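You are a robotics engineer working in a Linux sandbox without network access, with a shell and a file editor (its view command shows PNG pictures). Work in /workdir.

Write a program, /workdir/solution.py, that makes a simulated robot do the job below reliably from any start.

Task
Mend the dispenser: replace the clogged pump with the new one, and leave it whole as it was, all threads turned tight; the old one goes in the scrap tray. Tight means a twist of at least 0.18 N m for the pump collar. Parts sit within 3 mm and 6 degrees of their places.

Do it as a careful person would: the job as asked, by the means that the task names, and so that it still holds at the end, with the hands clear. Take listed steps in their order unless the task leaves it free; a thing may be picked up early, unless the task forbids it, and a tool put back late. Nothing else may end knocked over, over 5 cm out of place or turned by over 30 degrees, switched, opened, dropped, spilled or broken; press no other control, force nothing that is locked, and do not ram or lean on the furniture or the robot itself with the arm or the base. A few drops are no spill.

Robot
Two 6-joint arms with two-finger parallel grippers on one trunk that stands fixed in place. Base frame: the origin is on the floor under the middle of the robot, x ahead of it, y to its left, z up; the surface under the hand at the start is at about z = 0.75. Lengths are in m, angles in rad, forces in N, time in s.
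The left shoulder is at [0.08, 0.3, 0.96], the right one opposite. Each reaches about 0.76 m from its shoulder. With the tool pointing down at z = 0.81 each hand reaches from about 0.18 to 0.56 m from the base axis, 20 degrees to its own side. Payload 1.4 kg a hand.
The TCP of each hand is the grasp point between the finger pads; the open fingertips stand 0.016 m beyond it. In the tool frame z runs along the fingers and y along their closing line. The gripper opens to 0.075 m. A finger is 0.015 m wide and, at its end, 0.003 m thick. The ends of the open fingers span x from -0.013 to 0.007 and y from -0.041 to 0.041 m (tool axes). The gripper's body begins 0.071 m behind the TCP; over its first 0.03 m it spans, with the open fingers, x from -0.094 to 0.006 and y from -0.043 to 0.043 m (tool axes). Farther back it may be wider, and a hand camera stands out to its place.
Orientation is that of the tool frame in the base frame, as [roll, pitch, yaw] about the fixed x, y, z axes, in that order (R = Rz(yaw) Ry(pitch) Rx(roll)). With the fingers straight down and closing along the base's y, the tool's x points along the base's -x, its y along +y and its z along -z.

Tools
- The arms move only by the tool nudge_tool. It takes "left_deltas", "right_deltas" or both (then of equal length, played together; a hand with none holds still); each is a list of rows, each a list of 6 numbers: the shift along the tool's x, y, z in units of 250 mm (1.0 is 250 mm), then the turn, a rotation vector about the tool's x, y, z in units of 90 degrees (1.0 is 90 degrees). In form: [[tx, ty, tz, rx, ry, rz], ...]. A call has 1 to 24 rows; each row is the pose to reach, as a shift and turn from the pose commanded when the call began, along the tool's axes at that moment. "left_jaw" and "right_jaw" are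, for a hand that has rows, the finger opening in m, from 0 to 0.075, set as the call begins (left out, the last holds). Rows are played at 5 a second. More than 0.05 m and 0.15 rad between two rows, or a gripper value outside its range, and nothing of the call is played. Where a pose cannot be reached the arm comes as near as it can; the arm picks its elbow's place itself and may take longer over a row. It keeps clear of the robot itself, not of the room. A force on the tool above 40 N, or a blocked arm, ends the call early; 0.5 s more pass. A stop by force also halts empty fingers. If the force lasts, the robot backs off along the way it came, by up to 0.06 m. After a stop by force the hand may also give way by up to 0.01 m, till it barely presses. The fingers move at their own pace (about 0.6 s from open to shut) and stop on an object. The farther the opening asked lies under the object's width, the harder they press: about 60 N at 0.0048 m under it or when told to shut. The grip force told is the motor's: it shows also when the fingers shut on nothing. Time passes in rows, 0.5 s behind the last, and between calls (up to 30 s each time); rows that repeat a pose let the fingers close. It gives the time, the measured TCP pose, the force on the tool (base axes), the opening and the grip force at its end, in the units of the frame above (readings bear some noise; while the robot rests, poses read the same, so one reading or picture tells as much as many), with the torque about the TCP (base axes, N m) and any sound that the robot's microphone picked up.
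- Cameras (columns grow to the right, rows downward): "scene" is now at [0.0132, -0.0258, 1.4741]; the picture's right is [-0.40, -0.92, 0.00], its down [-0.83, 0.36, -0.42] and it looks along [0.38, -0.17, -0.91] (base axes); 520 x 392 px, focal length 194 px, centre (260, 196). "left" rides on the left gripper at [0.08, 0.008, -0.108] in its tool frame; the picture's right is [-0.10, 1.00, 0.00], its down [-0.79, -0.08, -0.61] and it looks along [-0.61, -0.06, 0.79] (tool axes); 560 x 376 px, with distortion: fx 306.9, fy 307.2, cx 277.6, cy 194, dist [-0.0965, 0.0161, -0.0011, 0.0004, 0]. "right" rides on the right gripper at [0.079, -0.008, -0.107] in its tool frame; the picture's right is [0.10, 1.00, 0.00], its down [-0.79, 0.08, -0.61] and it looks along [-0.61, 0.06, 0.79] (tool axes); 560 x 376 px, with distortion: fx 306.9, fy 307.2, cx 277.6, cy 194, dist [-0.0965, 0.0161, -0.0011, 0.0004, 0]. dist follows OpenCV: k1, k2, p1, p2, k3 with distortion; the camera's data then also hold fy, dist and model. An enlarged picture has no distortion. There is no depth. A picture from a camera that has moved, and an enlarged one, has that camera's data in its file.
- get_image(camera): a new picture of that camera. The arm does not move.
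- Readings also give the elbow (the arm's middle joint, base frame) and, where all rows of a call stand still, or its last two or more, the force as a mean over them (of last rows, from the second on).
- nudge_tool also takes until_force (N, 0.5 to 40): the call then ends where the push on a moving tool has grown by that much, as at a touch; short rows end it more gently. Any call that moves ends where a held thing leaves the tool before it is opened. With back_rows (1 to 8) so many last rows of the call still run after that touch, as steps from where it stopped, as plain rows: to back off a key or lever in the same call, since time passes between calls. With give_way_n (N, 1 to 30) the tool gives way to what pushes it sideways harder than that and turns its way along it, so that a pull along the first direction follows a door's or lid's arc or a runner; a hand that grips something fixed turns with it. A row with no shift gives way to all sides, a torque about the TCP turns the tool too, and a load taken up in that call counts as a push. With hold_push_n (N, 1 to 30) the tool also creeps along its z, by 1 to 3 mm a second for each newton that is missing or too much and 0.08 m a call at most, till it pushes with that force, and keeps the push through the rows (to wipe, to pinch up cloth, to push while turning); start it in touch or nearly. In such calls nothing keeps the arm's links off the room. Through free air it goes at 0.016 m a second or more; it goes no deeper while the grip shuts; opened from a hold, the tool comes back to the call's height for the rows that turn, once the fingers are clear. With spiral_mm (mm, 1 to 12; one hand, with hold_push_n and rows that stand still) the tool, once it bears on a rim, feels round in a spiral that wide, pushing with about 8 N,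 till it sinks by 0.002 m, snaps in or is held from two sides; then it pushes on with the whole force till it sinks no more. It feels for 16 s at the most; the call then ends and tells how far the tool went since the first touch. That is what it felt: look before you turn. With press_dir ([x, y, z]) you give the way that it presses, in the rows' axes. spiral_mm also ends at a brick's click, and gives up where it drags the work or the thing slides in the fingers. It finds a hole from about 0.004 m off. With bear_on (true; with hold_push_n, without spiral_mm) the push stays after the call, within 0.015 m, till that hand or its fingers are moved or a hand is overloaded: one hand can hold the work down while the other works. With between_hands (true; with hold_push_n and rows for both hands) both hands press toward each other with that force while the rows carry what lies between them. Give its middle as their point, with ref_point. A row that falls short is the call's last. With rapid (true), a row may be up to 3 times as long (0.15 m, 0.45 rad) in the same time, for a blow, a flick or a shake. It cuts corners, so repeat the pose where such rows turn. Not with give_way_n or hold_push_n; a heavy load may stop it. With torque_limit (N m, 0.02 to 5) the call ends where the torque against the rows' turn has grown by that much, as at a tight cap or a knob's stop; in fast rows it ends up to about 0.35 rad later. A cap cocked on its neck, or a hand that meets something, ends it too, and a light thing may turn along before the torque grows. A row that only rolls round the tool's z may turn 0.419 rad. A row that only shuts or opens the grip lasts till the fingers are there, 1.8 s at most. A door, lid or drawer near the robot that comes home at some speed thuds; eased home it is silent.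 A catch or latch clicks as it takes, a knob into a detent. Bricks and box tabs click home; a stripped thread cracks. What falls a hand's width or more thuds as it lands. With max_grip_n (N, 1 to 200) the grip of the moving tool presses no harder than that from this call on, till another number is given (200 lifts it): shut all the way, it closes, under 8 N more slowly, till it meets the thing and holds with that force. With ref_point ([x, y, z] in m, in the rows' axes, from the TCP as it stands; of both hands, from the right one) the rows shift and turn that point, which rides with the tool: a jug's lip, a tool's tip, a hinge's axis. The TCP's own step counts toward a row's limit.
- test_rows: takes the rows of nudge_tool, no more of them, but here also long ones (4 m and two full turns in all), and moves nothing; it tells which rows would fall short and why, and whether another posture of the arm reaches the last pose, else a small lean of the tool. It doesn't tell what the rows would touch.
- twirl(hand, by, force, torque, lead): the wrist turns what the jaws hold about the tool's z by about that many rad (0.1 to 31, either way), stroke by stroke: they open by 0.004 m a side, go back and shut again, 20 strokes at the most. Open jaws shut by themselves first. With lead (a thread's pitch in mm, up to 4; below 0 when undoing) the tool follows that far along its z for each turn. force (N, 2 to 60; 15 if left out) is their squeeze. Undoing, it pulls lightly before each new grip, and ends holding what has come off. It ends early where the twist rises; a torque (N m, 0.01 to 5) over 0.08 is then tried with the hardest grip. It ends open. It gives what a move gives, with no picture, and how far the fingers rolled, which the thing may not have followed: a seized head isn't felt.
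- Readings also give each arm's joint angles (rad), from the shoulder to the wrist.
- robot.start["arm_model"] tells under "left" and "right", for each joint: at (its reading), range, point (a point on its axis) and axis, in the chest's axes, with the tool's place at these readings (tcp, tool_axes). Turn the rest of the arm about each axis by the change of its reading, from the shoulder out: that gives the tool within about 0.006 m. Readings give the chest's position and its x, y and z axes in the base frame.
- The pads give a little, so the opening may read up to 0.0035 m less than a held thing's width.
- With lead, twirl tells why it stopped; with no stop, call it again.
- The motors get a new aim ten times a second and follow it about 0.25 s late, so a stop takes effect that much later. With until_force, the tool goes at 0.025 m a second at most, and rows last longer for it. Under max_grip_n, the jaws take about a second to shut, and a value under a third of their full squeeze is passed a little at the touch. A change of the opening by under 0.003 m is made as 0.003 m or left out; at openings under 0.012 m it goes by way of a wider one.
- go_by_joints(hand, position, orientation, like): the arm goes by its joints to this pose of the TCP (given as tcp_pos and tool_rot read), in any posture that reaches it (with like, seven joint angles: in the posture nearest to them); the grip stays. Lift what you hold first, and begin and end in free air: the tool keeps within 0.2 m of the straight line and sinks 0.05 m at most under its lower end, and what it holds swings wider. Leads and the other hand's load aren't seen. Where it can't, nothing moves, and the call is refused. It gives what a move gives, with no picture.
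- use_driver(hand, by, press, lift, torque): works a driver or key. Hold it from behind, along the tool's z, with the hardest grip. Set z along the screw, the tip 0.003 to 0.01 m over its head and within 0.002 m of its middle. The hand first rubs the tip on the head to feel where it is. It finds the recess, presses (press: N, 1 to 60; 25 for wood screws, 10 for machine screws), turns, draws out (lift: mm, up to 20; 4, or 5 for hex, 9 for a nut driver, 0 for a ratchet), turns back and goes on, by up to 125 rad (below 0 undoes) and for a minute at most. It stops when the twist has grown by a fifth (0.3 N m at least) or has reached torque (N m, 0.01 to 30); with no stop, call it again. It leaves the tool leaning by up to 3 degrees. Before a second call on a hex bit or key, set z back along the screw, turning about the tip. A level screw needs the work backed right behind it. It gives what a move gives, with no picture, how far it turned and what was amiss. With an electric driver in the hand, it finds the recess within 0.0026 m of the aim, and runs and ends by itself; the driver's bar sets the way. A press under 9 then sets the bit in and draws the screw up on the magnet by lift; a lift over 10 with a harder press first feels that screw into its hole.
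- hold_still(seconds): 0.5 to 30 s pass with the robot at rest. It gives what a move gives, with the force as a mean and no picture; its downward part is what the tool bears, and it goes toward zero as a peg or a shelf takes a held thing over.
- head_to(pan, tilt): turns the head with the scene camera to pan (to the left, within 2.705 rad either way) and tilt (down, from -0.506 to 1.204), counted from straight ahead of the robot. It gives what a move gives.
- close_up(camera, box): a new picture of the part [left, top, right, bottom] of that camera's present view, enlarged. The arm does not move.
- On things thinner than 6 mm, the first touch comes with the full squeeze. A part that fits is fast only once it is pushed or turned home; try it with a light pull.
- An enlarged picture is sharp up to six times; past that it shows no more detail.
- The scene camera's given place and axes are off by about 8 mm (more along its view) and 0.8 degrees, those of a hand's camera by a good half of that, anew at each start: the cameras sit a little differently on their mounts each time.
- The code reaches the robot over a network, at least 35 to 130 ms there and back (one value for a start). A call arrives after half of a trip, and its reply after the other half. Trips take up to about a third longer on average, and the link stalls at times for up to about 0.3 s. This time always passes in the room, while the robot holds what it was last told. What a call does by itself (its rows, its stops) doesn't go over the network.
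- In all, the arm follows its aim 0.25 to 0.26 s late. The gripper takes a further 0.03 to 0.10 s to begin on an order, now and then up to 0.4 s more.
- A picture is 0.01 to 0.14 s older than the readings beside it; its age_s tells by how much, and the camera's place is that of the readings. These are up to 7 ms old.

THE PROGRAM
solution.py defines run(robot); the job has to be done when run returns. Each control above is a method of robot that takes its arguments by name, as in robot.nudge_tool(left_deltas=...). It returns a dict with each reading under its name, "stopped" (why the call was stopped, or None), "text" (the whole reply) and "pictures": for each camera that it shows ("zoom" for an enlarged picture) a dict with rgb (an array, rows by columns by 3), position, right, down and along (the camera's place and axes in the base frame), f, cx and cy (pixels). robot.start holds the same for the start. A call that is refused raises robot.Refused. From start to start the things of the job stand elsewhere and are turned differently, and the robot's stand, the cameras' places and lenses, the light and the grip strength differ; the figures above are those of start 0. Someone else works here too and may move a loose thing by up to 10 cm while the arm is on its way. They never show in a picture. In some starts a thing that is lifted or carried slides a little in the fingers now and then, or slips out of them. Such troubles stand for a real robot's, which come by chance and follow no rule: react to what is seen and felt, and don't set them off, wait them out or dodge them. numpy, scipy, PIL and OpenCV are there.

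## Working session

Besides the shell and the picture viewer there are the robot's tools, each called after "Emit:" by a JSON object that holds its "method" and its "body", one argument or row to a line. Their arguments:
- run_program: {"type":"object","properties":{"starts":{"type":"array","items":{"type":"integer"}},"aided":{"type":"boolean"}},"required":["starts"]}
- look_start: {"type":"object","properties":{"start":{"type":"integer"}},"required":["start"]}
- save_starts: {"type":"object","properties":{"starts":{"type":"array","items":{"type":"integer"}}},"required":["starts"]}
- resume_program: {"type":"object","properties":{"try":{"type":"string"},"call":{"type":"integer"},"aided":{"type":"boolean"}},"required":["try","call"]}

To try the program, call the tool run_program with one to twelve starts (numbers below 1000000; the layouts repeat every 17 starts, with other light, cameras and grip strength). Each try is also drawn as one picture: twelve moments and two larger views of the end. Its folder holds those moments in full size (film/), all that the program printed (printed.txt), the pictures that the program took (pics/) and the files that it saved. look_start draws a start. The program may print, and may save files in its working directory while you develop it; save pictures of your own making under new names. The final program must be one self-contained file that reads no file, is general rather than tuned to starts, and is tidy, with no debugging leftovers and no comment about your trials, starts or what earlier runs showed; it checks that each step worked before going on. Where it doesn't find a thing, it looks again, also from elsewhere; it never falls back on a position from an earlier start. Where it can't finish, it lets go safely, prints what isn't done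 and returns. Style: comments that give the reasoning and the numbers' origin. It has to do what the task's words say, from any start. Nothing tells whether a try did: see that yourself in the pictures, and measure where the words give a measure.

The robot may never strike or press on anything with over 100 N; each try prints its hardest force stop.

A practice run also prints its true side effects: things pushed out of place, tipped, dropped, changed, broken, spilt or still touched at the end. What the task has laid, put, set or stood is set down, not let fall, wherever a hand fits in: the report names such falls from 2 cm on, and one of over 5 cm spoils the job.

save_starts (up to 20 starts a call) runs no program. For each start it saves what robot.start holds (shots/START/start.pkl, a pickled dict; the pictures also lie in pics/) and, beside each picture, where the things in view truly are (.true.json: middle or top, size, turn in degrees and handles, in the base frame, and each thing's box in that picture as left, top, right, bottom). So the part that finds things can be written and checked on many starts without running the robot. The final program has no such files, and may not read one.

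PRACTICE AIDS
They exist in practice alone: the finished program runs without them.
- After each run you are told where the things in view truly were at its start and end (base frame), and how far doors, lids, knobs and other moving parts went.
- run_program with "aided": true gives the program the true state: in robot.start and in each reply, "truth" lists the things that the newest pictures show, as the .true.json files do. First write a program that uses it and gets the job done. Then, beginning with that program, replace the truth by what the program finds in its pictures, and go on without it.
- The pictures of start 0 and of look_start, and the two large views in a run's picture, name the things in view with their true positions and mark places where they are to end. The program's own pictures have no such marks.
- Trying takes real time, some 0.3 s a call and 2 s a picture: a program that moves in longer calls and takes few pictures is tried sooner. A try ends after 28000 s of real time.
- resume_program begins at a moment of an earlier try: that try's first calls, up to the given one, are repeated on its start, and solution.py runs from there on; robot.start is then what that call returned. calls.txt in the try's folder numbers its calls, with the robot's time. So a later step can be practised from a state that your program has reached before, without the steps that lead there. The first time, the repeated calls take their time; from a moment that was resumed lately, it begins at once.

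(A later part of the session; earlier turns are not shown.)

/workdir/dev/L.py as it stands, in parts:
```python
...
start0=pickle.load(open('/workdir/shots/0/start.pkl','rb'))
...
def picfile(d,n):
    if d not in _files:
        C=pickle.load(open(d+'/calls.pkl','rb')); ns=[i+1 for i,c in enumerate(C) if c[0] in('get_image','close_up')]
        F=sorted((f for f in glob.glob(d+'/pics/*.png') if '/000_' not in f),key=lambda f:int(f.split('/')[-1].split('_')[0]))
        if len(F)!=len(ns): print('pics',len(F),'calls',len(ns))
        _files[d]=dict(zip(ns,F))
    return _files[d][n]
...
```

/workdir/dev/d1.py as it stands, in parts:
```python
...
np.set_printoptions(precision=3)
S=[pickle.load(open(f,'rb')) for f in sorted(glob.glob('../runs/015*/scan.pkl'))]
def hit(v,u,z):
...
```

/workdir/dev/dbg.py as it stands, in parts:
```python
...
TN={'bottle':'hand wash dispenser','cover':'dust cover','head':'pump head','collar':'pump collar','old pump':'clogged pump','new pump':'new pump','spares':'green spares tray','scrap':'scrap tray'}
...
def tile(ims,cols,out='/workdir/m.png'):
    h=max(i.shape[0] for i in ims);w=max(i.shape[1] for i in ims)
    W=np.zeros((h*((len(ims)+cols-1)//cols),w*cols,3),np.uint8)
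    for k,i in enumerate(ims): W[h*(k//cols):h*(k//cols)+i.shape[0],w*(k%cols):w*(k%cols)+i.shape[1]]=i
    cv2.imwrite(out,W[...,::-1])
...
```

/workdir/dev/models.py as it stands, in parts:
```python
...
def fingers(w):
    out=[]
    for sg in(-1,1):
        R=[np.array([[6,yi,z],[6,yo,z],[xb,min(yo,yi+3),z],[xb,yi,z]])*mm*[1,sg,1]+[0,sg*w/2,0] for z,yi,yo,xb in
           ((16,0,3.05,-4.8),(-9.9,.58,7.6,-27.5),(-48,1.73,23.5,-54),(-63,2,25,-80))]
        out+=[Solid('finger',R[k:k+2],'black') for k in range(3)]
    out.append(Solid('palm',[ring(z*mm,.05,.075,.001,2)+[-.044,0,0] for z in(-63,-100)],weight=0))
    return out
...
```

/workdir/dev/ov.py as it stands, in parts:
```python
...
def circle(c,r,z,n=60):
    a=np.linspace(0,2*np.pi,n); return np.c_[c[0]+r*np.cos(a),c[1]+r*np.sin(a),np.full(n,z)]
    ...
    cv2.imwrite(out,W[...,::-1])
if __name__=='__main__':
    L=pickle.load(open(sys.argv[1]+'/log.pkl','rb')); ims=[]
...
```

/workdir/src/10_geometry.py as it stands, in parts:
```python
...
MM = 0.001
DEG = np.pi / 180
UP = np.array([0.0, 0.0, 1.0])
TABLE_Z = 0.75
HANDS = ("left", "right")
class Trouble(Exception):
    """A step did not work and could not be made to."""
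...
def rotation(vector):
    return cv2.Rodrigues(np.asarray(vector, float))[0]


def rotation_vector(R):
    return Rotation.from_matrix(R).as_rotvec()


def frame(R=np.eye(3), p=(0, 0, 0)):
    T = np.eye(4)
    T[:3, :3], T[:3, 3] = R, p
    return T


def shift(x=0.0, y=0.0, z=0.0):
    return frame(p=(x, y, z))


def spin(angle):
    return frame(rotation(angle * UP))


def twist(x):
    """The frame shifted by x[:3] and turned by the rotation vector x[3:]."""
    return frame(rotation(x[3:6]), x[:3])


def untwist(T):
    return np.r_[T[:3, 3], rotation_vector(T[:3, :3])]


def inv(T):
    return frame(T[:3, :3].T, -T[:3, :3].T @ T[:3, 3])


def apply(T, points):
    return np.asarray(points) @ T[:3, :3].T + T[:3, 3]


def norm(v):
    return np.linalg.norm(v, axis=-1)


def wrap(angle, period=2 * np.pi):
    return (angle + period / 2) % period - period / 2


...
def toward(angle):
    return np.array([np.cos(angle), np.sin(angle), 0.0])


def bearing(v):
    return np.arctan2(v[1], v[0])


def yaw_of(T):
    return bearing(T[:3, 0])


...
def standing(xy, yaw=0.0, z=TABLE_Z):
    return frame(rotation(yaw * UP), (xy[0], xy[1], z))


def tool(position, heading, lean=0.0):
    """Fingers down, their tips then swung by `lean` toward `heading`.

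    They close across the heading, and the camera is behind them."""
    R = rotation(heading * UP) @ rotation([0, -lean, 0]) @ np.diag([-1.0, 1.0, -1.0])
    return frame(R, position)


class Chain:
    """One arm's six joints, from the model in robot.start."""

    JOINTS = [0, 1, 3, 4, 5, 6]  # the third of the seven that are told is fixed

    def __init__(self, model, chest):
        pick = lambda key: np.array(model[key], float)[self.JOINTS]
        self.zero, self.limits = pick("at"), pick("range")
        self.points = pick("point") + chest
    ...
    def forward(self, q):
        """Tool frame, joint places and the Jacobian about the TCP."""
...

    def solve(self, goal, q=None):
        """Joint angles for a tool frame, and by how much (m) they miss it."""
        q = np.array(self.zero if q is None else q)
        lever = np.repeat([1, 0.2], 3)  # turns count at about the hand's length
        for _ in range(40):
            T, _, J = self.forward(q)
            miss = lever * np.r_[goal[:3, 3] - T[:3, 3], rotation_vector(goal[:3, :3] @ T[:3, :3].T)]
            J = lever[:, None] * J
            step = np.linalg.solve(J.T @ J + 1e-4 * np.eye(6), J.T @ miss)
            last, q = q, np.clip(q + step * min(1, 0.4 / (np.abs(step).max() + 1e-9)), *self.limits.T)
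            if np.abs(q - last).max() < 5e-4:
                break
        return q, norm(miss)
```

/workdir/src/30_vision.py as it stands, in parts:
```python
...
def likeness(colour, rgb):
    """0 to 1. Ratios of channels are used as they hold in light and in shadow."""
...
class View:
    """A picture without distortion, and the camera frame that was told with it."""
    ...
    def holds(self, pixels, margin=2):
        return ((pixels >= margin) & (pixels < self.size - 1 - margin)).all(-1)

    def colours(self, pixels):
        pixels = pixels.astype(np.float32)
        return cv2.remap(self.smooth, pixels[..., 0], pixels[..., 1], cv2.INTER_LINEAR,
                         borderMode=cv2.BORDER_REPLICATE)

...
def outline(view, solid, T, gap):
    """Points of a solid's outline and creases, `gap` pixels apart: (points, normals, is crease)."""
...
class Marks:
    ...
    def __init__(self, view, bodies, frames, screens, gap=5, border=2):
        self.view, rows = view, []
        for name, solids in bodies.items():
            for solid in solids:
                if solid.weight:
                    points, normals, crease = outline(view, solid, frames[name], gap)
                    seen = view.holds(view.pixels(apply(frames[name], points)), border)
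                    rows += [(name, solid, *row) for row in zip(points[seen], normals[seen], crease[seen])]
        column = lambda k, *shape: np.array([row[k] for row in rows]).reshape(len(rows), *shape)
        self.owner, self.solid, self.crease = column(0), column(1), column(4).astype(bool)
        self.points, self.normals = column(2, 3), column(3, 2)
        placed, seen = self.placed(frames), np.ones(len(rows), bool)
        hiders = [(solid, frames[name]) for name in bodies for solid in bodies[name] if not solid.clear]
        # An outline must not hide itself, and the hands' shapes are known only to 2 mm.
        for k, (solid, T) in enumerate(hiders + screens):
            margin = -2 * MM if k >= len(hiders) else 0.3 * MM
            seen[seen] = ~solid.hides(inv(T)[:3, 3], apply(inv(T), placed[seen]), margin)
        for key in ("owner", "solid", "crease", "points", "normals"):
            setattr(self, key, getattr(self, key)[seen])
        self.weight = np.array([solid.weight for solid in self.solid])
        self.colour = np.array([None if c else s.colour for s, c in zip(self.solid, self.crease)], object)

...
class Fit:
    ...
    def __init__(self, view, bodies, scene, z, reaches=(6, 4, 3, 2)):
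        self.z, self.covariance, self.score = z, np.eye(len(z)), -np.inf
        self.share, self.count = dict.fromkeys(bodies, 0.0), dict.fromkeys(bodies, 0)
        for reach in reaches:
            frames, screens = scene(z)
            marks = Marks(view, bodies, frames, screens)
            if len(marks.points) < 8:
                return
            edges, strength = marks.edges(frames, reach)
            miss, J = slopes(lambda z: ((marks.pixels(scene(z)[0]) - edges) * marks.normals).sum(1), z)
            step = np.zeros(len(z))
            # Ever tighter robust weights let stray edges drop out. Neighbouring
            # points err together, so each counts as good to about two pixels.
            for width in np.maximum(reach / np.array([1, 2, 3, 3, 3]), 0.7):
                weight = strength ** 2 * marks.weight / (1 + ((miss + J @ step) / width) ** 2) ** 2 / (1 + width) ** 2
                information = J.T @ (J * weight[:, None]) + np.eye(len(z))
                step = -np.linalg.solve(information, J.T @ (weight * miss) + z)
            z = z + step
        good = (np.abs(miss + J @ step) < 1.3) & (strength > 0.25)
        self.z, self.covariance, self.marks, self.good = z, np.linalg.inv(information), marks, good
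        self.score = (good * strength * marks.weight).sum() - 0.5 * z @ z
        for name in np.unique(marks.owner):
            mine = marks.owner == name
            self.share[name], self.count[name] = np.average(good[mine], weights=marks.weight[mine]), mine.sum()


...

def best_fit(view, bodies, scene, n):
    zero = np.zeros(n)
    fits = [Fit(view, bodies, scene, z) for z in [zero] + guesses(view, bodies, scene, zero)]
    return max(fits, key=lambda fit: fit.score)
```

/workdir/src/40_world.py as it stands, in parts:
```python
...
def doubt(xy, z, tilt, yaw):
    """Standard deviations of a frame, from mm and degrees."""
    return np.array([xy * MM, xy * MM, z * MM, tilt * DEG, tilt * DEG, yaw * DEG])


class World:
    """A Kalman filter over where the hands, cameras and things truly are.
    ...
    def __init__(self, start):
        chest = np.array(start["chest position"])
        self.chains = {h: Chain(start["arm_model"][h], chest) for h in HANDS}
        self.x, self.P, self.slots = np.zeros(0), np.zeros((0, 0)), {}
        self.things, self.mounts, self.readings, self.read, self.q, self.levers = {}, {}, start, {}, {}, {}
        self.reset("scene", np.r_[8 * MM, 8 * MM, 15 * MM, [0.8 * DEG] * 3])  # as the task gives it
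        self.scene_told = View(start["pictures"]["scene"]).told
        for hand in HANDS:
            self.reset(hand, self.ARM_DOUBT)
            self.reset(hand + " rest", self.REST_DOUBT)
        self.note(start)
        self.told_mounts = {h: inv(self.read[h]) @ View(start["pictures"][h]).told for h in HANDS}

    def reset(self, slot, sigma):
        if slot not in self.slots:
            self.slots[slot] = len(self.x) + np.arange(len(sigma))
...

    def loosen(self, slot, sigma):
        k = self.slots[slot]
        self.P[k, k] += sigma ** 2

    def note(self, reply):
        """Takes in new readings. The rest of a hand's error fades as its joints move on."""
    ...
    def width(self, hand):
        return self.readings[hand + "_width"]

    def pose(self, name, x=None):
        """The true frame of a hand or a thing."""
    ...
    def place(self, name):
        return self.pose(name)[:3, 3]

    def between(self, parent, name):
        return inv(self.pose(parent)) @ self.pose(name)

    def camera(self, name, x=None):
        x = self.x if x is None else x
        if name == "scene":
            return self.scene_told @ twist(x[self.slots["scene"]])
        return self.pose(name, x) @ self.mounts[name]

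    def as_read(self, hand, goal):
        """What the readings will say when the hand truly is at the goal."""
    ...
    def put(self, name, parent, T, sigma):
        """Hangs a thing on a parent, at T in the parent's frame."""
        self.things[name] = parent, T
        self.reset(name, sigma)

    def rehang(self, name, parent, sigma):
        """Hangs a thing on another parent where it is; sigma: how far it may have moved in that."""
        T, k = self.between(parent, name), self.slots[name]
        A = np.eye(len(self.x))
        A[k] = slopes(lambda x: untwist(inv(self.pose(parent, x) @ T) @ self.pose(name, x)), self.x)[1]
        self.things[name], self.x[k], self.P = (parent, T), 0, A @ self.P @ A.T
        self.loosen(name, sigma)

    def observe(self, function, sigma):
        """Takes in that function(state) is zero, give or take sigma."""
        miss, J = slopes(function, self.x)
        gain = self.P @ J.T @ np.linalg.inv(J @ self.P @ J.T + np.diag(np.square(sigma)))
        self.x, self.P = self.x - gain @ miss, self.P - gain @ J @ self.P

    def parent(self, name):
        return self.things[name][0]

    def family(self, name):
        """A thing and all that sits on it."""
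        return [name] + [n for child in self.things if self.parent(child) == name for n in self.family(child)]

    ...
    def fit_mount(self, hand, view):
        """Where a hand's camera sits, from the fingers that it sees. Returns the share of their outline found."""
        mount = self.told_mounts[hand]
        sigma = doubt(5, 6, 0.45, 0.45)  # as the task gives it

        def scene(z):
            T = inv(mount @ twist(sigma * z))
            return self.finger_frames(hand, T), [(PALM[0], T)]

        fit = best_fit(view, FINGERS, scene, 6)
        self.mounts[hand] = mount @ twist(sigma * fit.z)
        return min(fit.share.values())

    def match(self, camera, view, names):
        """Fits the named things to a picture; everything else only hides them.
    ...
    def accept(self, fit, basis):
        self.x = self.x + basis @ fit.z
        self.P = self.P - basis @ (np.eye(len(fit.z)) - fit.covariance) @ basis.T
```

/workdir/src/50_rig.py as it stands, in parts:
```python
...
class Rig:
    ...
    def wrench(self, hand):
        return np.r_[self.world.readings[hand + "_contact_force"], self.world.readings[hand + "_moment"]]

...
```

View /workdir/m.png

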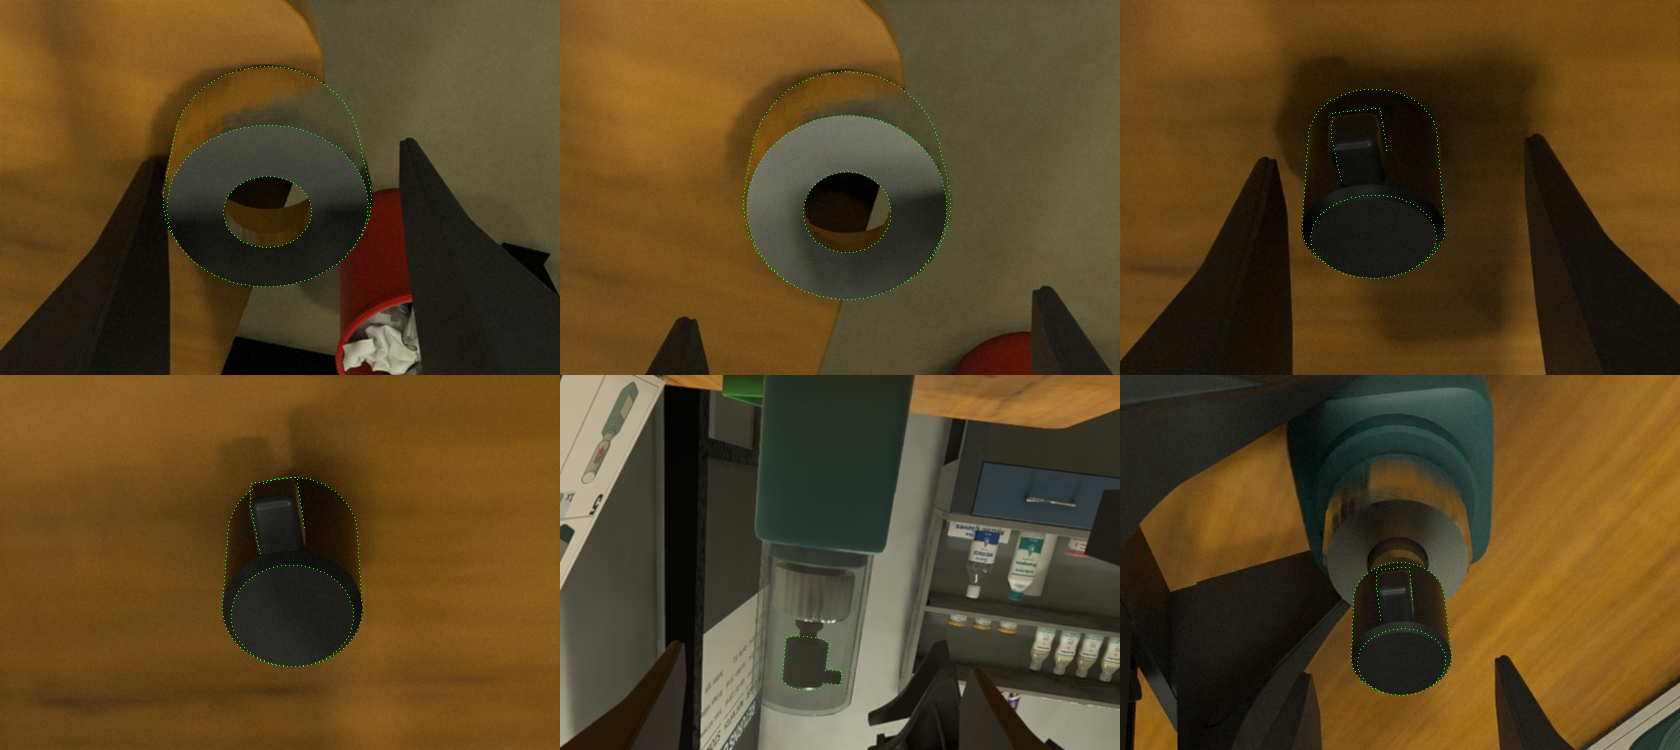

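```bash
cd /workdir && cp -r src dev/src_old && python3 - <<'EOF'
s=open('src/10_geometry.py').read()
a=s.index('def tool(position'); b=s.index('class Chain')
s=s[:a]+'''def tool(position, heading, lean=0.0, roll=0.0):
    """Fingers down, their tips then swung by `lean` toward `heading`, and by `roll` sideways.

    They close across the heading, and the camera is behind them."""
    return frame(rotation(heading * UP) @ rotation([roll, 0, 0]) @ rotation([0, np.pi - lean, 0]), position)


def angles_of(T):
    """The heading, lean and roll of a tool frame."""
    heading, roll, pitch = Rotation.from_matrix(T[:3, :3] * [-1, 1, -1]).as_euler("ZXY")
    return heading, -pitch, roll


def back(T, distance):
    """A tool frame drawn back along its fingers."""
    return T @ shift(z=-distance)


'''+s[b:]
a=s.index('    def solve(self')
s=s[:a]+'''    def solve(self, goal, q=None):
        """Joint angles for a tool frame, and by how much (m) they miss it."""
        if q is None:  # begin with the shoulder facing the wrist and the wrist at the goal's lean
            swing = bearing(apply(goal, [-0.05, 0, -0.2]) - self.base)
            heading, lean, _ = angles_of(goal)
            turn = wrap(heading - swing)
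            q = self.zero + [-swing, 0, 0, -lean * np.cos(turn), 0, turn * np.cos(lean)]
        lever = np.repeat([1, 0.2], 3)  # turns count at about the hand's length
        for _ in range(40):
            T, _, J = self.forward(q)
            miss = lever * np.r_[goal[:3, 3] - T[:3, 3], rotation_vector(goal[:3, :3] @ T[:3, :3].T)]
            J = lever[:, None] * J
            step = np.linalg.solve(J.T @ J + 1e-4 * np.eye(6), J.T @ miss)
            last, q = q, np.clip(q + step * min(1, 0.4 / (np.abs(step).max() + 1e-9)), *self.limits.T)
            if np.abs(q - last).max() < 5e-4:
                break
        return q, norm(miss)

    def ease(self, goal):
        """How far (rad) the joints stay from their ends, and the elbow from all but straight."""
        q, miss = self.solve(goal)
        return min((q - self.limits[:, 0]).min(), (self.limits[:, 1] - q).min(), q[2] - 0.55) - 10 * miss

    def ahead(self, position):
        """The heading that points away from the shoulder: there the wrist's roll is at its middle."""
        return bearing(np.asarray(position)[:2] - self.base[:2])

    def line(self, a, b, pace):
        """Tool frames from a to b, at most `pace` metres apart, turning the way the wrist can."""
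        ends = np.array([np.r_[T[:3, 3], angles_of(T)] for T in (a, b)])
        ends[:, 3] = [self.ahead(end) + wrap(end[3] - self.ahead(end)) for end in ends]
        way = ends[1] - ends[0]
        n = int(max(norm(way[:3]) / pace, np.abs(way[3:]).sum() / min(0.14, 8 * pace))) + 1  # rows turn 0.15 at most
        return [tool(step[:3], *step[3:]) for step in np.linspace(*ends, n + 1)[1:]]
'''
open('src/10_geometry.py','w').write(s)
EOF
cat > src/20_shapes.py <<'EOF'


# ------------------------------------------------------------------ shapes
# Every thing is a few convex solids. Sizes are in mm, measured in enlarged
# pictures; z runs up from each thing's own foot.

class Solid:
    """The convex hull of some rings of points.

    colour: what its inside looks like (see likeness); creases: rings that show
    as an edge also within the outline; clear: it hides nothing; weight: how
    far its edges are trusted."""

    def __init__(self, rings, colour=None, creases=(), clear=False, weight=1.0):
        self.points = np.concatenate(rings)
        self.colour, self.clear, self.weight = colour, clear, weight
        ends = np.cumsum([0] + [len(r) for r in rings])
        self.loops = [np.arange(ends[k], ends[k + 1]) for k in creases]
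        faces = ConvexHull(self.points).equations
        self.faces = faces[np.unique(faces.round(4), axis=0, return_index=True)[1]]
        self.middle = self.points.mean(0)
        self.radius = norm(self.points - self.middle).max()
        # Points on and just under its skin, a centimetre apart, stand for it as an obstacle.
        low, high = self.points.min(0), self.points.max(0)
        grid = lattice(*[np.linspace(a, b, int((b - a) / 0.01) + 2) for a, b in zip(low, high)]).reshape(-1, 3)
        self.skin = np.vstack([self.points[::3], grid[np.abs(self.outside(grid) + 3 * MM) < 4 * MM]])

    def outside(self, points):
        """About how far points lie outside of it."""
        return (points @ self.faces[:, :3].T + self.faces[:, 3]).max(1)

    def gap(self, T, points):
        """How near the points come to it when it lies at T, up to 5 cm."""
        near = points[norm(points - apply(T, self.middle)) < self.radius + 0.05]
        return self.outside(apply(inv(T), near)).min(initial=0.05)

    def hides(self, eye, points, margin):
        """Which points it hides from the eye, when shrunk by the margin."""
        rays = points - eye
        near = norm(np.cross(rays, self.middle - eye)) < (self.radius + abs(margin)) * norm(rays)
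        slope = rays[near] @ self.faces[:, :3].T
        with np.errstate(divide="ignore", invalid="ignore"):
            t = -(self.faces[:, :3] @ eye + self.faces[:, 3] + margin) / slope
        enter = np.where(slope < 0, t, 0).max(1, initial=0)
        near[near] = enter < np.where(slope > 0, t, 1).min(1, initial=1)
        return near


def lattice(*axes):
    return np.stack(np.meshgrid(*axes, indexing="ij"), -1)


def ring(z, half_x, half_y, radius, n=8):
    """A level rectangle with rounded corners, or a circle."""
    if radius >= half_x:
        angle = (np.arange(4 * n) + 0.5) * np.pi / 2 / n
    else:
        angle = (np.linspace(0, np.pi / 2, n) + np.arange(4)[:, None] * np.pi / 2).ravel()
    x = np.repeat([1, -1, -1, 1], n) * (half_x - radius) + radius * np.cos(angle)
    y = np.repeat([1, 1, -1, -1], n) * (half_y - radius) + radius * np.sin(angle)
    return np.c_[x, y, np.full(4 * n, z)] * MM


def lathe(*profile, x=0, **looks):
    """A round solid from (z, radius) pairs."""
    return Solid([ring(z, r, r, r, 10) + [x * MM, 0, 0] for z, r in profile], **looks)


def slab(*profile, **looks):
    """A solid from (z, half x, half y, corner radius) sections."""
    return Solid([ring(*section) for section in profile], **looks)


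def box(xs, ys, zs, **looks):
    corners = [(xs[0], ys[0]), (xs[1], ys[0]), (xs[1], ys[1]), (xs[0], ys[1])]
    return Solid([np.array([(x, y, z) for x, y in corners]) * MM for z in zs], **looks)


def finger(side):
    """A finger as it shows, in the tool frame at zero opening: (z, inner y, outer y, back x)."""
    sections = ((16, 0, 3.05, -4.8), (-9.9, 0.58, 7.6, -27.5), (-48, 1.73, 23.5, -54), (-63, 2, 25, -80))
    rings = [np.array([(6, y0, z), (6, y1, z), (x, min(y1, y0 + 3), z), (x, y0, z)]) * [MM, side * MM, MM]
             for z, y0, y1, x in sections]
    return [Solid(rings[k:k + 2], "black") for k in range(3)]


def finger_bulk(side):
    """A finger as it bumps into things: its hollow back counts as filled. (z, outer y, back x)."""
    return Solid([np.array([(6, 0, z), (6, y, z), (x, y, z), (x, 0, z)]) * [MM, side * MM, MM]
                  for z, y, x in ((16, 3, -5), (-50, 25, -90), (-63, 25, -90))])


FINGERS = {side: finger(side) for side in (-1, 1)}
FINGER_BULK = {side: finger_bulk(side) for side in (-1, 1)}
# The rack that the fingers ride on, the body with the wrist, and the camera.
PALM = [box((-94, 6), (-43, 43), (-85, -63)), lathe((-85, 30), (-190, 30), x=-44),
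        box((67, 93), (-13, 13), (-121, -90))]
# Dip tube, body, flange, boss and stem.
PUMP = [lathe((0, 2.4), (62, 2.4)), lathe((62, 3.5), (70, 8.5), (100, 8.5)),
        lathe((100, 13.5), (103.2, 13.5), creases=[1]), lathe((103.2, 7), (113.4, 7), (115, 5.9)),
        lathe((115, 4.3), (134.4, 4.3), (136, 3.2))]
SHAPES = {
    # Body, the ring that takes the cover, the neck and its mouth.
    "bottle": [slab((0, 27, 27, 8), (2, 29, 29, 10), (92.5, 29, 29, 10), (95, 27.7, 27.7, 13), colour="teal"),
               lathe((95, 23.8), (101.6, 23.8), (102.5, 22.8), weight=0.5),
               lathe((102, 14), (121, 14), weight=0.5), lathe((120.9, 10), (121.1, 10), weight=0.5)],
    "cover": [lathe((0, 27), (78, 27), clear=True, creases=[1], weight=0.6)],
    "head": [lathe((-0.4, 11.1), (20.4, 11.1), (22, 9.8)), box((-3.5, 3.5), (-19.2, -9), (14, 19.3))],  # nozzle
    "collar": [lathe((0, 19), (19.5, 19), (21, 18.2), creases=[2], weight=0.6),
               lathe((20.9, 8), (21.1, 8), weight=0.6, clear=True)],
    "old pump": PUMP,
    "new pump": PUMP,
    "spares": [slab((0, 51.4, 51.4, 8), (16, 55, 55, 9), colour="green"),
               box((-21.8, 21.8), (-21.8, 21.8), (3, 86), creases=[1], weight=0.4)],  # the block with the new pump
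    "scrap": [slab((0, 91.7, 56.7, 8), (17, 95, 60, 10), (18, 94.5, 59.5, 10), colour="red")],
}
# Height (m) of each part's foot over the bottle's foot in the whole dispenser, and of the spare over its tray's.
SEAT = {"old pump": 0.021, "new pump": 0.021, "collar": 0.107, "head": 0.143, "cover": 0.095}
SPARE_SEAT = 0.008
SCRAP_FLOOR = 0.004


def hand_bulk(T, opening):
    """(solid, frame) pairs of a hand."""
    return [(FINGER_BULK[side], T @ shift(y=side * opening / 2)) for side in (-1, 1)] + [(s, T) for s in PALM]


def skin(bulk):
    return np.vstack([np.zeros((0, 3))] + [apply(T, solid.skin) for solid, T in bulk])


def height(name):
    return max(solid.points[:, 2].max() for solid in SHAPES[name])
EOF
cd dev && python3 - <<'EOF'
from L import *
c=Chain(start0['arm_model']['left'],np.array(start0['chest position']))
rng=np.random.default_rng(0); bad=0;n=0;t=time.time();B=[]
for k in range(1500):
    p=c.base*[1,1,0]+rng.uniform(.2,.7)*toward(rng.uniform(-1.2,.5))+rng.uniform(.76,1.05)*UP
    T=tool(p,c.ahead(p)+rng.uniform(-1.9,1.9),rng.uniform(-.5,1.4),rng.choice([0,0,.4,-.4]))
    assert np.allclose(tool(p,*angles_of(T)),T,atol=1e-6)
    q,m=c.solve(T)
    if m>1e-3:
        for j in range(3):
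            q2,m2=c.solve(T,c.zero+rng.normal(0,.5,6))
            if m2<1e-3 and q2[2]>.3: bad+=1; B.append(np.r_[q2,q]); break
    else: n+=1
print(n,bad,time.time()-t); print(np.array(B[:6])); print({n:sum(len(s.skin) for s in S) for n,S in SHAPES.items()},len(skin(hand_bulk(np.eye(4),.05))))
EOF
```

```text
807 0 15.452271223068237
[]
{'bottle': 457, 'cover': 197, 'head': 95, 'collar': 119, 'old pump': 263, 'new pump': 263, 'spares': 547, 'scrap': 550} 871
```

```bash
cd /workdir && python3 - <<'EOF'
s=open('src/20_shapes.py').read()
s=s.replace("np.vstack([self.points[::3], grid","np.vstack([self.points, grid")
open('src/20_shapes.py','w').write(s)
s=open('src/30_vision.py').read()
s=s.replace('''        self.share, self.count = dict.fromkeys(bodies, 0.0), dict.fromkeys(bodies, 0)
''','''        self.found, self.share, self.count = 0.0, dict.fromkeys(bodies, 0.0), dict.fromkeys(bodies, 0)
''')
s=s.replace('''        for name in np.unique(marks.owner):
            mine = marks.owner == name
            self.share''','''        self.found = np.average(good, weights=marks.weight)  # the share of the outlines that lies on edges
        for name in np.unique(marks.owner):
            mine = marks.owner == name
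            self.share''')
s=s.replace('''            for solid in solids:
                if solid.weight:
                    points, normals, crease = outline(view, solid, frames[name], gap)
                    seen = view.holds(view.pixels(apply(frames[name], points)), border)
                    rows += [(name, solid, *row) for row in zip(points[seen], normals[seen], crease[seen])]
''','''            for solid in solids:
                points, normals, crease = outline(view, solid, frames[name], gap)
                seen = view.holds(view.pixels(apply(frames[name], points)), border)
                rows += [(name, solid, *row) for row in zip(points[seen], normals[seen], crease[seen])]
''')
s=s.replace('''def best_fit(''','''def best_fit(''')
s+='''

def likely_places(view, eye, name):
    """Where on the table a thing of one colour may stand: that colour within its outline, bare wood round it.

    The wood tells the dispenser from its drawings on the leaflet."""
    solid = SHAPES[name][0]
    corners = solid.points[4::8]
    inside = solid.middle + np.vstack([k * (corners - solid.middle) for k in (0.4, 0.8)])
    foot = corners[:4] + np.sign(corners[:4]) * [0.015, 0.015, 0]
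    around = np.vstack([foot + t * (np.roll(foot, 1, 0) - foot) for t in (0, 0.25, 0.5, 0.75)])
    places = lattice(np.arange(0.2, 0.72, 0.007), np.arange(-0.65, 0.65, 0.007), [TABLE_Z]).reshape(-1, 3)
    looks = {colour: likeness(colour, view.smooth).astype(np.float32) for colour in (solid.colour, "wood")}

    def share(colour, points):
        pixels = view.pixels(apply(inv(eye), places[:, None] + points)).astype(np.float32)
        return cv2.remap(looks[colour], pixels[..., 0], pixels[..., 1], cv2.INTER_LINEAR).mean(1)

    yaws = np.arange(0, 180, 15) * DEG
    scores = np.array([share(solid.colour, apply(spin(yaw), inside)) * share("wood", apply(spin(yaw), around))
                       for yaw in yaws])
    for _ in range(3):
        k, best = np.unravel_index(scores.argmax(), scores.shape)
        if scores[k, best] > 0.1:
            yield standing(places[best], yaws[k])
        scores[:, norm(places - places[best]) < 0.05] = 0
'''
open('src/30_vision.py','w').write(s)

s=open('src/40_world.py').read()
s=s.replace('''    def loosen(self, slot, sigma):
        k = self.slots[slot]
        self.P[k, k] += sigma ** 2
''','''    def loosen(self, slot, sigma, axes=np.eye(4)):
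        """Adds doubt; for a thing, `axes` (in its own frame) are those that it may have moved along and about."""
        R, k = axes[:3, :3], self.slots[slot]
        spread = np.block([[R, np.cross(axes[:3, 3], R.T).T], [0 * R, R]]) * sigma
        self.P[np.ix_(k, k)] += spread @ spread.T
''')
s=s.replace('''    def rehang(self, name, parent, sigma):
        """Hangs a thing on another parent where it is; sigma: how far it may have moved in that."""
''','''    def rehang(self, name, parent):
        """Hangs a thing on another parent, where it is."""
''').replace('''A @ self.P @ A.T
        self.loosen(name, sigma)
''','''A @ self.P @ A.T
''')
s=s.replace('''    def parent(self, name):
        return self.things[name][0]
''','''    def stands(self, name):
        """Takes in that a thing was let go upright on the table."""
        self.rehang(name, None)
        self.loosen(name, doubt(1, 3, 2, 1))
        self.observe(lambda x: self.pose(name, x)[2, [0, 1, 3]] - [0, 0, TABLE_Z], [0.1 * DEG, 0.1 * DEG, 0.2 * MM])

    def sits(self, name, seat, sigma):
        """Takes in that a part was let go on the bottle, at about `seat`."""
        self.put(name, "bottle", seat, sigma)

    def gripped(self, hand, name):
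        """Takes in that the jaws have shut on a thing: its axis then lies midway between them."""
        self.rehang(name, hand)
        self.loosen(name, np.r_[0.5 * MM, 3 * MM, 0.5 * MM, 2 * DEG, DEG, 2 * DEG], self.between(name, hand))
        self.loosen(hand + " rest", doubt(0.7, 0.5, 0.2, 0.2))

        def skew(x):
            T = inv(self.pose(hand, x)) @ self.pose(name, x)
            axis, foot = T[:3, 2], T[:3, 3]
            square = np.sin(4 * np.arctan2(T[1, 0], T[1, 1])) / 4 if name == "bottle" else 0  # its sides are flat
            return np.r_[(foot - axis * (axis @ foot))[1], axis[1], square]

        self.observe(skew, [0.5 * MM, DEG, DEG])

    def shake(self, name, far):
        """Adds the doubt that a thing has moved by about `far` metres in the way that it is free to."""
        parent, turn = self.parent(name), far / 0.04
        if parent in HANDS:  # it can slide and swing between the pads
            sigma = np.r_[far, 0.05 * far, far, 0.05 * turn, turn, 0.2 * turn]
            self.loosen(name, sigma, self.between(name, parent))
        elif parent is None:
            self.loosen(name, np.r_[far, far, 0, 0, 0, turn / 2], frame(self.pose(name)[:3, :3].T))

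    def parent(self, name):
        return self.things[name][0] if name in self.things else "lost"

    def root(self, name):
        """The thing that carries it on the table or in a hand; maybe itself."""
        return self.root(self.parent(name)) if self.parent(name) in self.things else name

    def held(self, hand):
        return next((name for name in self.things if self.parent(name) == hand), None)

    def bulk(self, name):
        """(solid, frame) pairs of a hand or a thing."""
        if name in HANDS:
            return hand_bulk(self.pose(name), self.width(name))
        return [(solid, self.pose(name)) for solid in SHAPES[name]]
''')
s=s.replace('''    def sits(self, name, seat, sigma):
        """Takes in that a part was let go on the bottle, at about `seat`."""
        self.put(name, "bottle", seat, sigma)

''','')
s=s.replace('''        """Where a hand's camera sits, from the fingers that it sees. Returns the share of their outline found."""''','''        """Finds where a hand's camera sits from the fingers that it sees."""''')
s=s.replace('''        fit = best_fit(view, FINGERS, scene, 6)
        self.mounts[hand] = mount @ twist(sigma * fit.z)
        return min(fit.share.values())
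''','''        self.mounts[hand] = mount @ twist(sigma * best_fit(view, FINGERS, scene, 6).z)
''')
s=s.replace('''        self.told_mounts = {h: inv(self.read[h]) @ View(start["pictures"][h]).told for h in HANDS}
''','''        self.told_mounts = {h: inv(self.read[h]) @ View(start["pictures"][h]).told for h in HANDS}
        for hand in HANDS:
            self.fit_mount(hand, View(start["pictures"][hand]))
''')
open('src/40_world.py','w').write(s)
EOF
cat > src/50_space.py <<'EOF'


# ------------------------------------------------------------------- space

ROOMY = 0.025  # m: more room than this round a hand is no better


def best(options, worth):
    """Of (cost, option) pairs, the option whose worth less its cost is greatest, and that value."""
    top, choice = -np.inf, None
    for cost, option in sorted(options, key=lambda pair: pair[0]):
        if ROOMY - cost <= top:
            break
        value = worth(option) - cost
        if value > top:
            top, choice = value, option
    return choice, top


class Space:
    """Where a hand can go: its reach, the table, and what stands on it."""

    CELL = 0.005
    CELLS = lattice(np.arange(0, 0.85, CELL), np.arange(-0.7, 0.7, CELL), [TABLE_Z])[:, :, 0]
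    CLUTTER_TOP = TABLE_Z + 0.28  # things that are not known count as tall as the leaflet
    # The plate that carries the arms and the arms' feet, as far out as the robot refuses rows there.
    ROBOT = [(box((-200, 165), (-410, 410), (600, 855)), np.eye(4))] + [
        (lathe((855, 90), (1000, 90), x=60), shift(y=y)) for y in (-0.3, 0.3)]

    def __init__(self, world):
        self.world = world
        self.to_edge = self.to_clutter = np.ones(self.CELLS.shape[:2])

    def chart(self, view):
        """Maps the table from the scene camera: what is neither wood nor a known thing is clutter."""
        world, eye = self.world, self.world.camera("scene")
        pixels = view.pixels(apply(inv(eye), self.CELLS))
        wood = (likeness("wood", view.colours(pixels)) > 0.5) & view.holds(pixels)
        known = np.zeros(wood.size, bool)
        for name in [*world.things, *HANDS]:
            for solid, T in world.bulk(name):
                known |= solid.hides(apply(inv(T), eye[:3, 3]), apply(inv(T), self.CELLS.reshape(-1, 3)), -0.01)
        speck = np.ones((4, 4), np.uint8)  # knots and stains are under 2 cm across
        _, labels, stats, _ = cv2.connectedComponentsWithStats(cv2.morphologyEx(np.uint8(wood), cv2.MORPH_OPEN, speck))
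        if len(stats) < 2:
            raise Trouble("the table is not in sight")
        top = np.uint8(labels == 1 + stats[1:, cv2.CC_STAT_AREA].argmax())
        table = cv2.fillConvexPoly(np.zeros_like(top), cv2.convexHull(cv2.findNonZero(top)), 1)
        clutter = cv2.morphologyEx(table * ~wood * ~known.reshape(wood.shape), cv2.MORPH_OPEN, speck)
        distance = lambda mask: self.CELL * cv2.distanceTransform(mask, cv2.DIST_L2, 5)
        self.to_edge, self.to_clutter = distance(table), distance(1 - clutter) - distance(clutter)

    def read_map(self, chart, points):
        index = np.round((np.asarray(points)[..., :2] - self.CELLS[0, 0, :2]) / self.CELL).astype(int)
        return chart[tuple(np.moveaxis(np.clip(index, 0, np.array(chart.shape) - 1), -1, 0))]

    def gap(self, points, obstacles):
        clutter = self.read_map(self.to_clutter, points[points[:, 2] < self.CLUTTER_TOP])
        return min([clutter.min(initial=ROOMY)] + [solid.gap(T, points) for solid, T in obstacles])

    def obstacles(self, skip):
        names = [name for name in [*self.world.things, *HANDS] if name not in skip]
        return self.ROBOT + [pair for name in names for pair in self.world.bulk(name)]

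    def room(self, hand, frames, opening, skip=(), floor=-0.03):
        """The least room (m) that a hand has in these frames, with what it holds; less near the end of its reach.

        skip: names that don't count as obstacles. It gives up at `floor`."""
        world = self.world
        load = world.family(hand)
        obstacles = self.obstacles([*load, *skip])
        own = skin(hand_bulk(np.eye(4), opening))
        points = np.vstack([own, apply(inv(world.pose(hand)), skin(sum(map(world.bulk, load[1:]), [])))])
        least = ROOMY
        for T in frames:
            # The true joints are up to 0.08 rad from the read ones.
            least = min(least, 0.12 * (world.chains[hand].ease(T) - 0.08))
            if least > floor:
                placed = apply(T, points)
                least = min(least, self.gap(placed, obstacles), 10 * (placed[:len(own), 2].min() - TABLE_Z))
            if least <= floor:
                break
        return least

    def route(self, hand, goal, opening, skip=()):
        """Frames to pass through to the goal: straight if that is free, else higher or nearer the shoulder."""
        start, chain = self.world.pose(hand), self.world.chains[hand]
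        ends = min(self.room(hand, [T], opening, skip) for T in (start, goal))
        raised = lambda T, z: shift(z=z - T[2, 3]) @ T

        def drawn_in(T, z):
            heading, lean, _ = angles_of(T)
            ahead = chain.ahead(T[:3, 3])
            position = chain.base * [1, 1, 0] + (0.33 + 0.15 * max(np.sin(lean), 0)) * toward(ahead) + z * UP
            return tool(position, ahead + wrap(heading - ahead) / 2, np.clip(lean, 20 * DEG, 70 * DEG))

        top = max(start[2, 3], goal[2, 3])
        routes = [(0, [goal])]
        for k, z in enumerate((top, top + 0.04, top + 0.09, top + 0.16)):
            cost = (k + 1) * 0.002
            routes += [(cost, [raised(start, z), raised(goal, z), goal]), (cost, [raised(start, z), goal]),
                       (cost, [raised(goal, z), goal])]
            if self.world.held(hand) != "bottle":
                routes += [(cost + 0.003, [drawn_in(start, z), goal]), (cost + 0.003, [drawn_in(goal, z), goal]),
                           (cost + 0.005, [drawn_in(start, z), drawn_in(goal, z), goal])]

        def worth(stops):
            frames = [T for a, b in zip([start] + stops, stops) for T in chain.line(a, b, 0.025)]
            # A way can't be roomier than its ends, so it is judged against them.
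            return min(self.room(hand, frames, opening, skip, ends - 0.03) + ROOMY - ends, ROOMY)

        stops, _ = best(routes, worth)
        if worth(stops) - ROOMY + ends < min(ends, 0.004) - 0.004:
            raise Trouble(f"the {hand} hand has no free way")
        return stops
EOF
rm src/50_rig.py; cat > src/60_rig.py <<'EOF'


# --------------------------------------------------------------------- rig

FREE = np.zeros(3)  # no force on the tool


class Rig:
    """The robot, moved in true coordinates."""

    STIFFNESS = np.array([75, 75, 75, 10, 10, 10.0])  # N m / rad: the joints' torque over their lag
    ROW_UNITS = np.repeat([0.25, np.pi / 2], 3)

    def __init__(self, robot):
        self.robot, self.world = robot, World(robot.start)
        self.space = Space(self.world)
        self.aim = dict(self.world.read)  # the commanded poses, from which rows count

    def call(self, name, **arguments):
        reply = getattr(self.robot, name)(**arguments)
        self.world.note(reply)
        return reply

    def play(self, hand, aims, jaw=None, **options):
        """Commands one pose after the other."""
        if jaw is not None:
            options[hand + "_jaw"] = float(jaw)
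        for first in range(0, len(aims), 24):
            part = aims[first:first + 24]
            options[hand + "_deltas"] = [list(untwist(inv(self.aim[hand]) @ T) / self.ROW_UNITS) for T in part]
            reply = self.call("nudge_tool", **options)
            self.aim[hand] = part[-1]
            if reply["stopped"] or "out of reach" in reply["text"]:
                self.aim[hand] = self.world.read[hand]
                raise Trouble(f"the {hand} hand was stopped: {reply['stopped'] or 'out of reach'}")

    def aim_for(self, hand, goal, load):
        """The command that brings a hand to a true frame.

        load: the force on the tool there, which the soft joints must be wound
        up against. With None they stay wound up as they are."""
        read, now, aim = self.world.as_read(hand, goal), self.world.read[hand], self.aim[hand]
        if load is None:
            return frame(read[:3, :3] @ now[:3, :3].T @ aim[:3, :3], aim[:3, 3] + read[:3, 3] - now[:3, 3])
        chain = self.world.chains[hand]
        q, _ = chain.solve(read, self.world.q[hand])
        T, _, J = chain.forward(q)
        return read @ inv(T) @ chain.forward(q - J[:3].T @ load / self.STIFFNESS)[0]

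    def move(self, hand, *goals, load=None, pace=0.03, **options):
        """In straight lines through true frames, `pace` metres a row."""
        aims = [self.aim[hand]]
        for goal in goals:
            aims += self.world.chains[hand].line(aims[-1], self.aim_for(hand, goal, load), pace)
        self.play(hand, aims[1:] + aims[-1:] * (2 if len(aims) > 4 else 0), **options)  # a long move rings out

    def bear(self, hand, load):
        """Stays where it is, under this force on the tool."""
        self.move(hand, self.world.pose(hand), load=load, pace=0.008)

    def settle(self, hand, goal, within=MM):
        """The soft joints stop short, so the rest of the way is asked for again."""
        for _ in range(4):
            now = self.world.pose(hand)
            miss = (goal - now)[:3, 3] * [1, 1, 0.4]  # friction holds the height more loosely
            if norm(miss) < within and norm(untwist(inv(now) @ goal)[3:]) < 15 * within:
                return
            self.move(hand, goal)

    def travel(self, hand, goal, jaw=None, load=FREE, skip=(), pace=0.03):
        """To a true frame by a free way."""
        opening = max(self.world.width(hand), jaw or 0)
        self.move(hand, *self.space.route(hand, goal, opening, skip), load=load, jaw=jaw, pace=pace)
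        if norm(self.world.place(hand) - goal[:3, 3]) > 0.02:
            raise Trouble(f"something holds the {hand} hand back")

    def jaws(self, hand, opening, force=None):
        options = {} if force is None else {"max_grip_n": force}
        self.play(hand, [self.aim[hand]], opening, **options)
        return self.world.width(hand)

    def lower(self, hand, goal, depth=0.012):
        """Down the vertical through a true frame till the hand is held up, `depth` past it at most.

        Returns how far above the frame it stopped. The force reading is too
        rough for this (friction: 3 N), but the joints tell that they stand still."""
        above = lambda: self.world.place(hand)[2] - goal[2, 3]
        still, step = 0, 0.004
        while still < 2 and above() > -depth:
            before = above()
            self.move(hand, shift(z=before - step) @ goal, pace=0.004)
            still = still + 1 if before - above() < 0.35 * step else 0
        return above()
EOF
cat > src/70_scout.py <<'EOF'


# ------------------------------------------------------------------- scout

class Scout(Rig):
    """The robot's eyes."""

    SEEN = 0.42  # share of an outline that lies on edges; where the thing isn't, chance gives up to 0.3
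    SURE = 0.62  # below this, a wider search may well find a better place

    def __init__(self, robot):
        super().__init__(robot)
        self.lenses = {camera: View(picture) for camera, picture in robot.start["pictures"].items()}

    def picture(self, camera, points, margin):
        """A picture, enlarged to some points of the room and `margin` metres round them."""
        lens, points = self.lenses[camera], apply(inv(self.world.camera(camera)), points)
        pixels, pad = lens.pixels(points), lens.f * margin / max(points[:, 2].min(), 0.05)
        low, high = np.clip([pixels.min(0) - pad, pixels.max(0) + pad], 0, lens.size)
        size = lens.size * np.clip(((high - low) / lens.size).max(), 1 / 6 if camera == "scene" else 1 / 3, 1)
        if size[0] > 0.85 * lens.size[0]:
            return View(self.call("get_image", camera=camera)["pictures"][camera])
        corner = np.clip((low + high - size) / 2, 0, lens.size - size)
        box = [int(v) for v in np.r_[corner, corner + size]]
        return View(self.call("close_up", camera=camera, box=box)["pictures"]["zoom"])

    def picture_of(self, camera, names, margin):
        return self.picture(camera, skin(sum(map(self.world.bulk, names), [])), margin)

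    def see(self, camera, *names, around=None, margin=0.012):
        """Looks at things and all that is on them. Returns the fit if they are there, give or take a little."""
        world = self.world
        roots = list(dict.fromkeys(map(world.root, names)))
        names = [name for root in roots for name in world.family(root)]
        view = self.picture_of(camera, around or names, margin)
        tries, known = [], world.P
        for far in (0.5 * MM, 5 * MM):
            world.P = known.copy()
            if camera in HANDS:  # the gears' play, and the picture's age
                world.loosen(camera + " rest", np.repeat([far, 4 * far], 3))
            for root in roots:
                world.shake(root, far)
            fit, basis = world.match(camera, view, names)
            tries.append((fit.score - 3 * len(tries), world.P, fit, basis))
            if min(fit.share[root] for root in roots) > self.SURE:
                break
        _, world.P, fit, basis = max(tries, key=lambda entry: entry[0])
        if fit.found < self.SEEN or fit.score < 10:
            world.P = known
            return None
        world.accept(fit, basis)
        return fit

    def must_see(self, camera, name, *more, **options):
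        """As see; the second picture, if one is needed, is a wider one."""
        fit = self.see(camera, name, *more, **options) or self.see(camera, name, *more, margin=0.04)
        if not fit:
            raise Trouble(f"the {name} is not where it was")
        return fit

    def choose(self, camera, view, name, parent, frames, sigma, names=None):
        """Tries a thing in several frames on a picture, and keeps the best if it is good."""
        world, tries = self.world, []
        known = world.things.get(name), world.x.copy(), world.P.copy()
        for T in frames:
            world.put(name, parent, T, sigma)
            tries.append((T, *world.match(camera, view, names or [name])))
        T, fit, basis = max(tries, key=lambda entry: entry[1].score)
        if fit.share[name] < self.SEEN + 0.08 or fit.count[name] < 30:
            del world.things[name]
            if known[0]:
                world.things[name], world.x, world.P = known
            return None
        world.put(name, parent, T, sigma)
        world.accept(fit, basis)
        return fit

    def table_picture(self):
        """The part of the table that the hands reach, and a little more."""
        return self.picture("scene", lattice([0.17, 0.7], [-0.62, 0.56], [TABLE_Z]).reshape(-1, 3), 0)

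    def locate(self, name, overview):
        """Finds a thing that stands on the table anew, by its colour and then by its outline."""
        for T in likely_places(overview, self.world.camera("scene"), name):
            view = self.picture("scene", skin([(solid, T) for solid in SHAPES[name]]), 0.03)
            frames = [T @ spin(turn * DEG) for turn in (-30, 0, 30)]
            if self.choose("scene", view, name, None, frames, doubt(10, 0.3, 0.1, 10)):
                return True
        return False
EOF
cd dev && cat > d2.py <<'EOF'
from L import *
class Fake:
    def __init__(s,P): s.start=P['start']; s.P=P
class Sc(Scout):
    def picture(s,camera,points,margin):
        P=s.robot.P; c=points.mean(0)
        if norm(points.max(0)-points.min(0))>.6: return View(P['table'])
        k=min(('bottle','spares','scrap'),key=lambda n:norm(np.array(P['T'][TN[n]]['centre'])-c))
        return View(P[k]) if norm(np.array(P['T'][TN[k]]['centre'])-c)<.06 else View(P['table'])
def survey(P):
    P['T']={t['name']:t for t in P['start']['truth']+P['truth']}
    s=Sc(Fake(P)); w=s.world; w.note(P['readings']); v=View(P['table']); w.scene_told=v.told
    for n in('scrap','spares','bottle'):
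        t=time.time(); ok=s.locate(n,v); tr=P['T'][TN[n]]
        if __name__=='__main__': print(n,ok,ok and np.r_[(w.place(n)[:2]-tr['centre'][:2])*1e3,wrap(yaw_of(w.pose(n))-tr['yaw']*DEG,np.pi/2)/DEG].round(0),'%.1fs'%(time.time()-t),end=' | ')
    for n in('old pump','collar','head','cover'): w.put(n,'bottle',shift(z=SEAT[n]),doubt(.2,.2,.1,.5))
    w.put('new pump','spares',shift(z=SPARE_SEAT),doubt(1,.5,1,1))
    s.space.chart(v); return s
if __name__=='__main__':
    ims=[]
    for f in sorted(glob.glob('../runs/015*/scan.pkl')):
        s=survey(pickle.load(open(f,'rb'))); print()
        sp=s.space; im=np.zeros(sp.to_edge.shape+(3,),np.uint8); im[sp.to_edge>0]=(150,110,40); im[sp.to_clutter<0]=(255,0,0); ims.append(np.ascontiguousarray(im[::-1,::-1]))
    tile(ims,3)
EOF
python3 d2.py
```

```text
scrap True [ 4. -3.  0.] 0.9s | spares True [-2. -2.  1.] 0.6s | bottle False False 1.2s | Traceback (most recent call last):
  File "/workdir/dev/d2.py", line 22, in <module>
    s=survey(pickle.load(open(f,'rb'))); print()
  File "/workdir/dev/d2.py", line 18, in survey
    s.space.chart(v); return s
    ~~~~~~~~~~~~~^^^
  File "/workdir/src/50_space.py", line 41, in chart
    for solid, T in world.bulk(name):
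                    ~~~~~~~~~~^^^^^^
  File "/workdir/src/40_world.py", line 177, in bulk
    return [(solid, self.pose(name)) for solid in SHAPES[name]]
                    ~~~~~~~~~^^^^^^
  File "/workdir/src/40_world.py", line 92, in pose
    return self.pose(parent, x) @ T @ twist(x[self.slots[name]])
           ~~~~~~~~~^^^^^^^^^^^
  File "/workdir/src/40_world.py", line 91, in pose
    parent, T = self.things[name]
                ~~~~~~~~~~~^^^^^^
KeyError: 'bottle'
```

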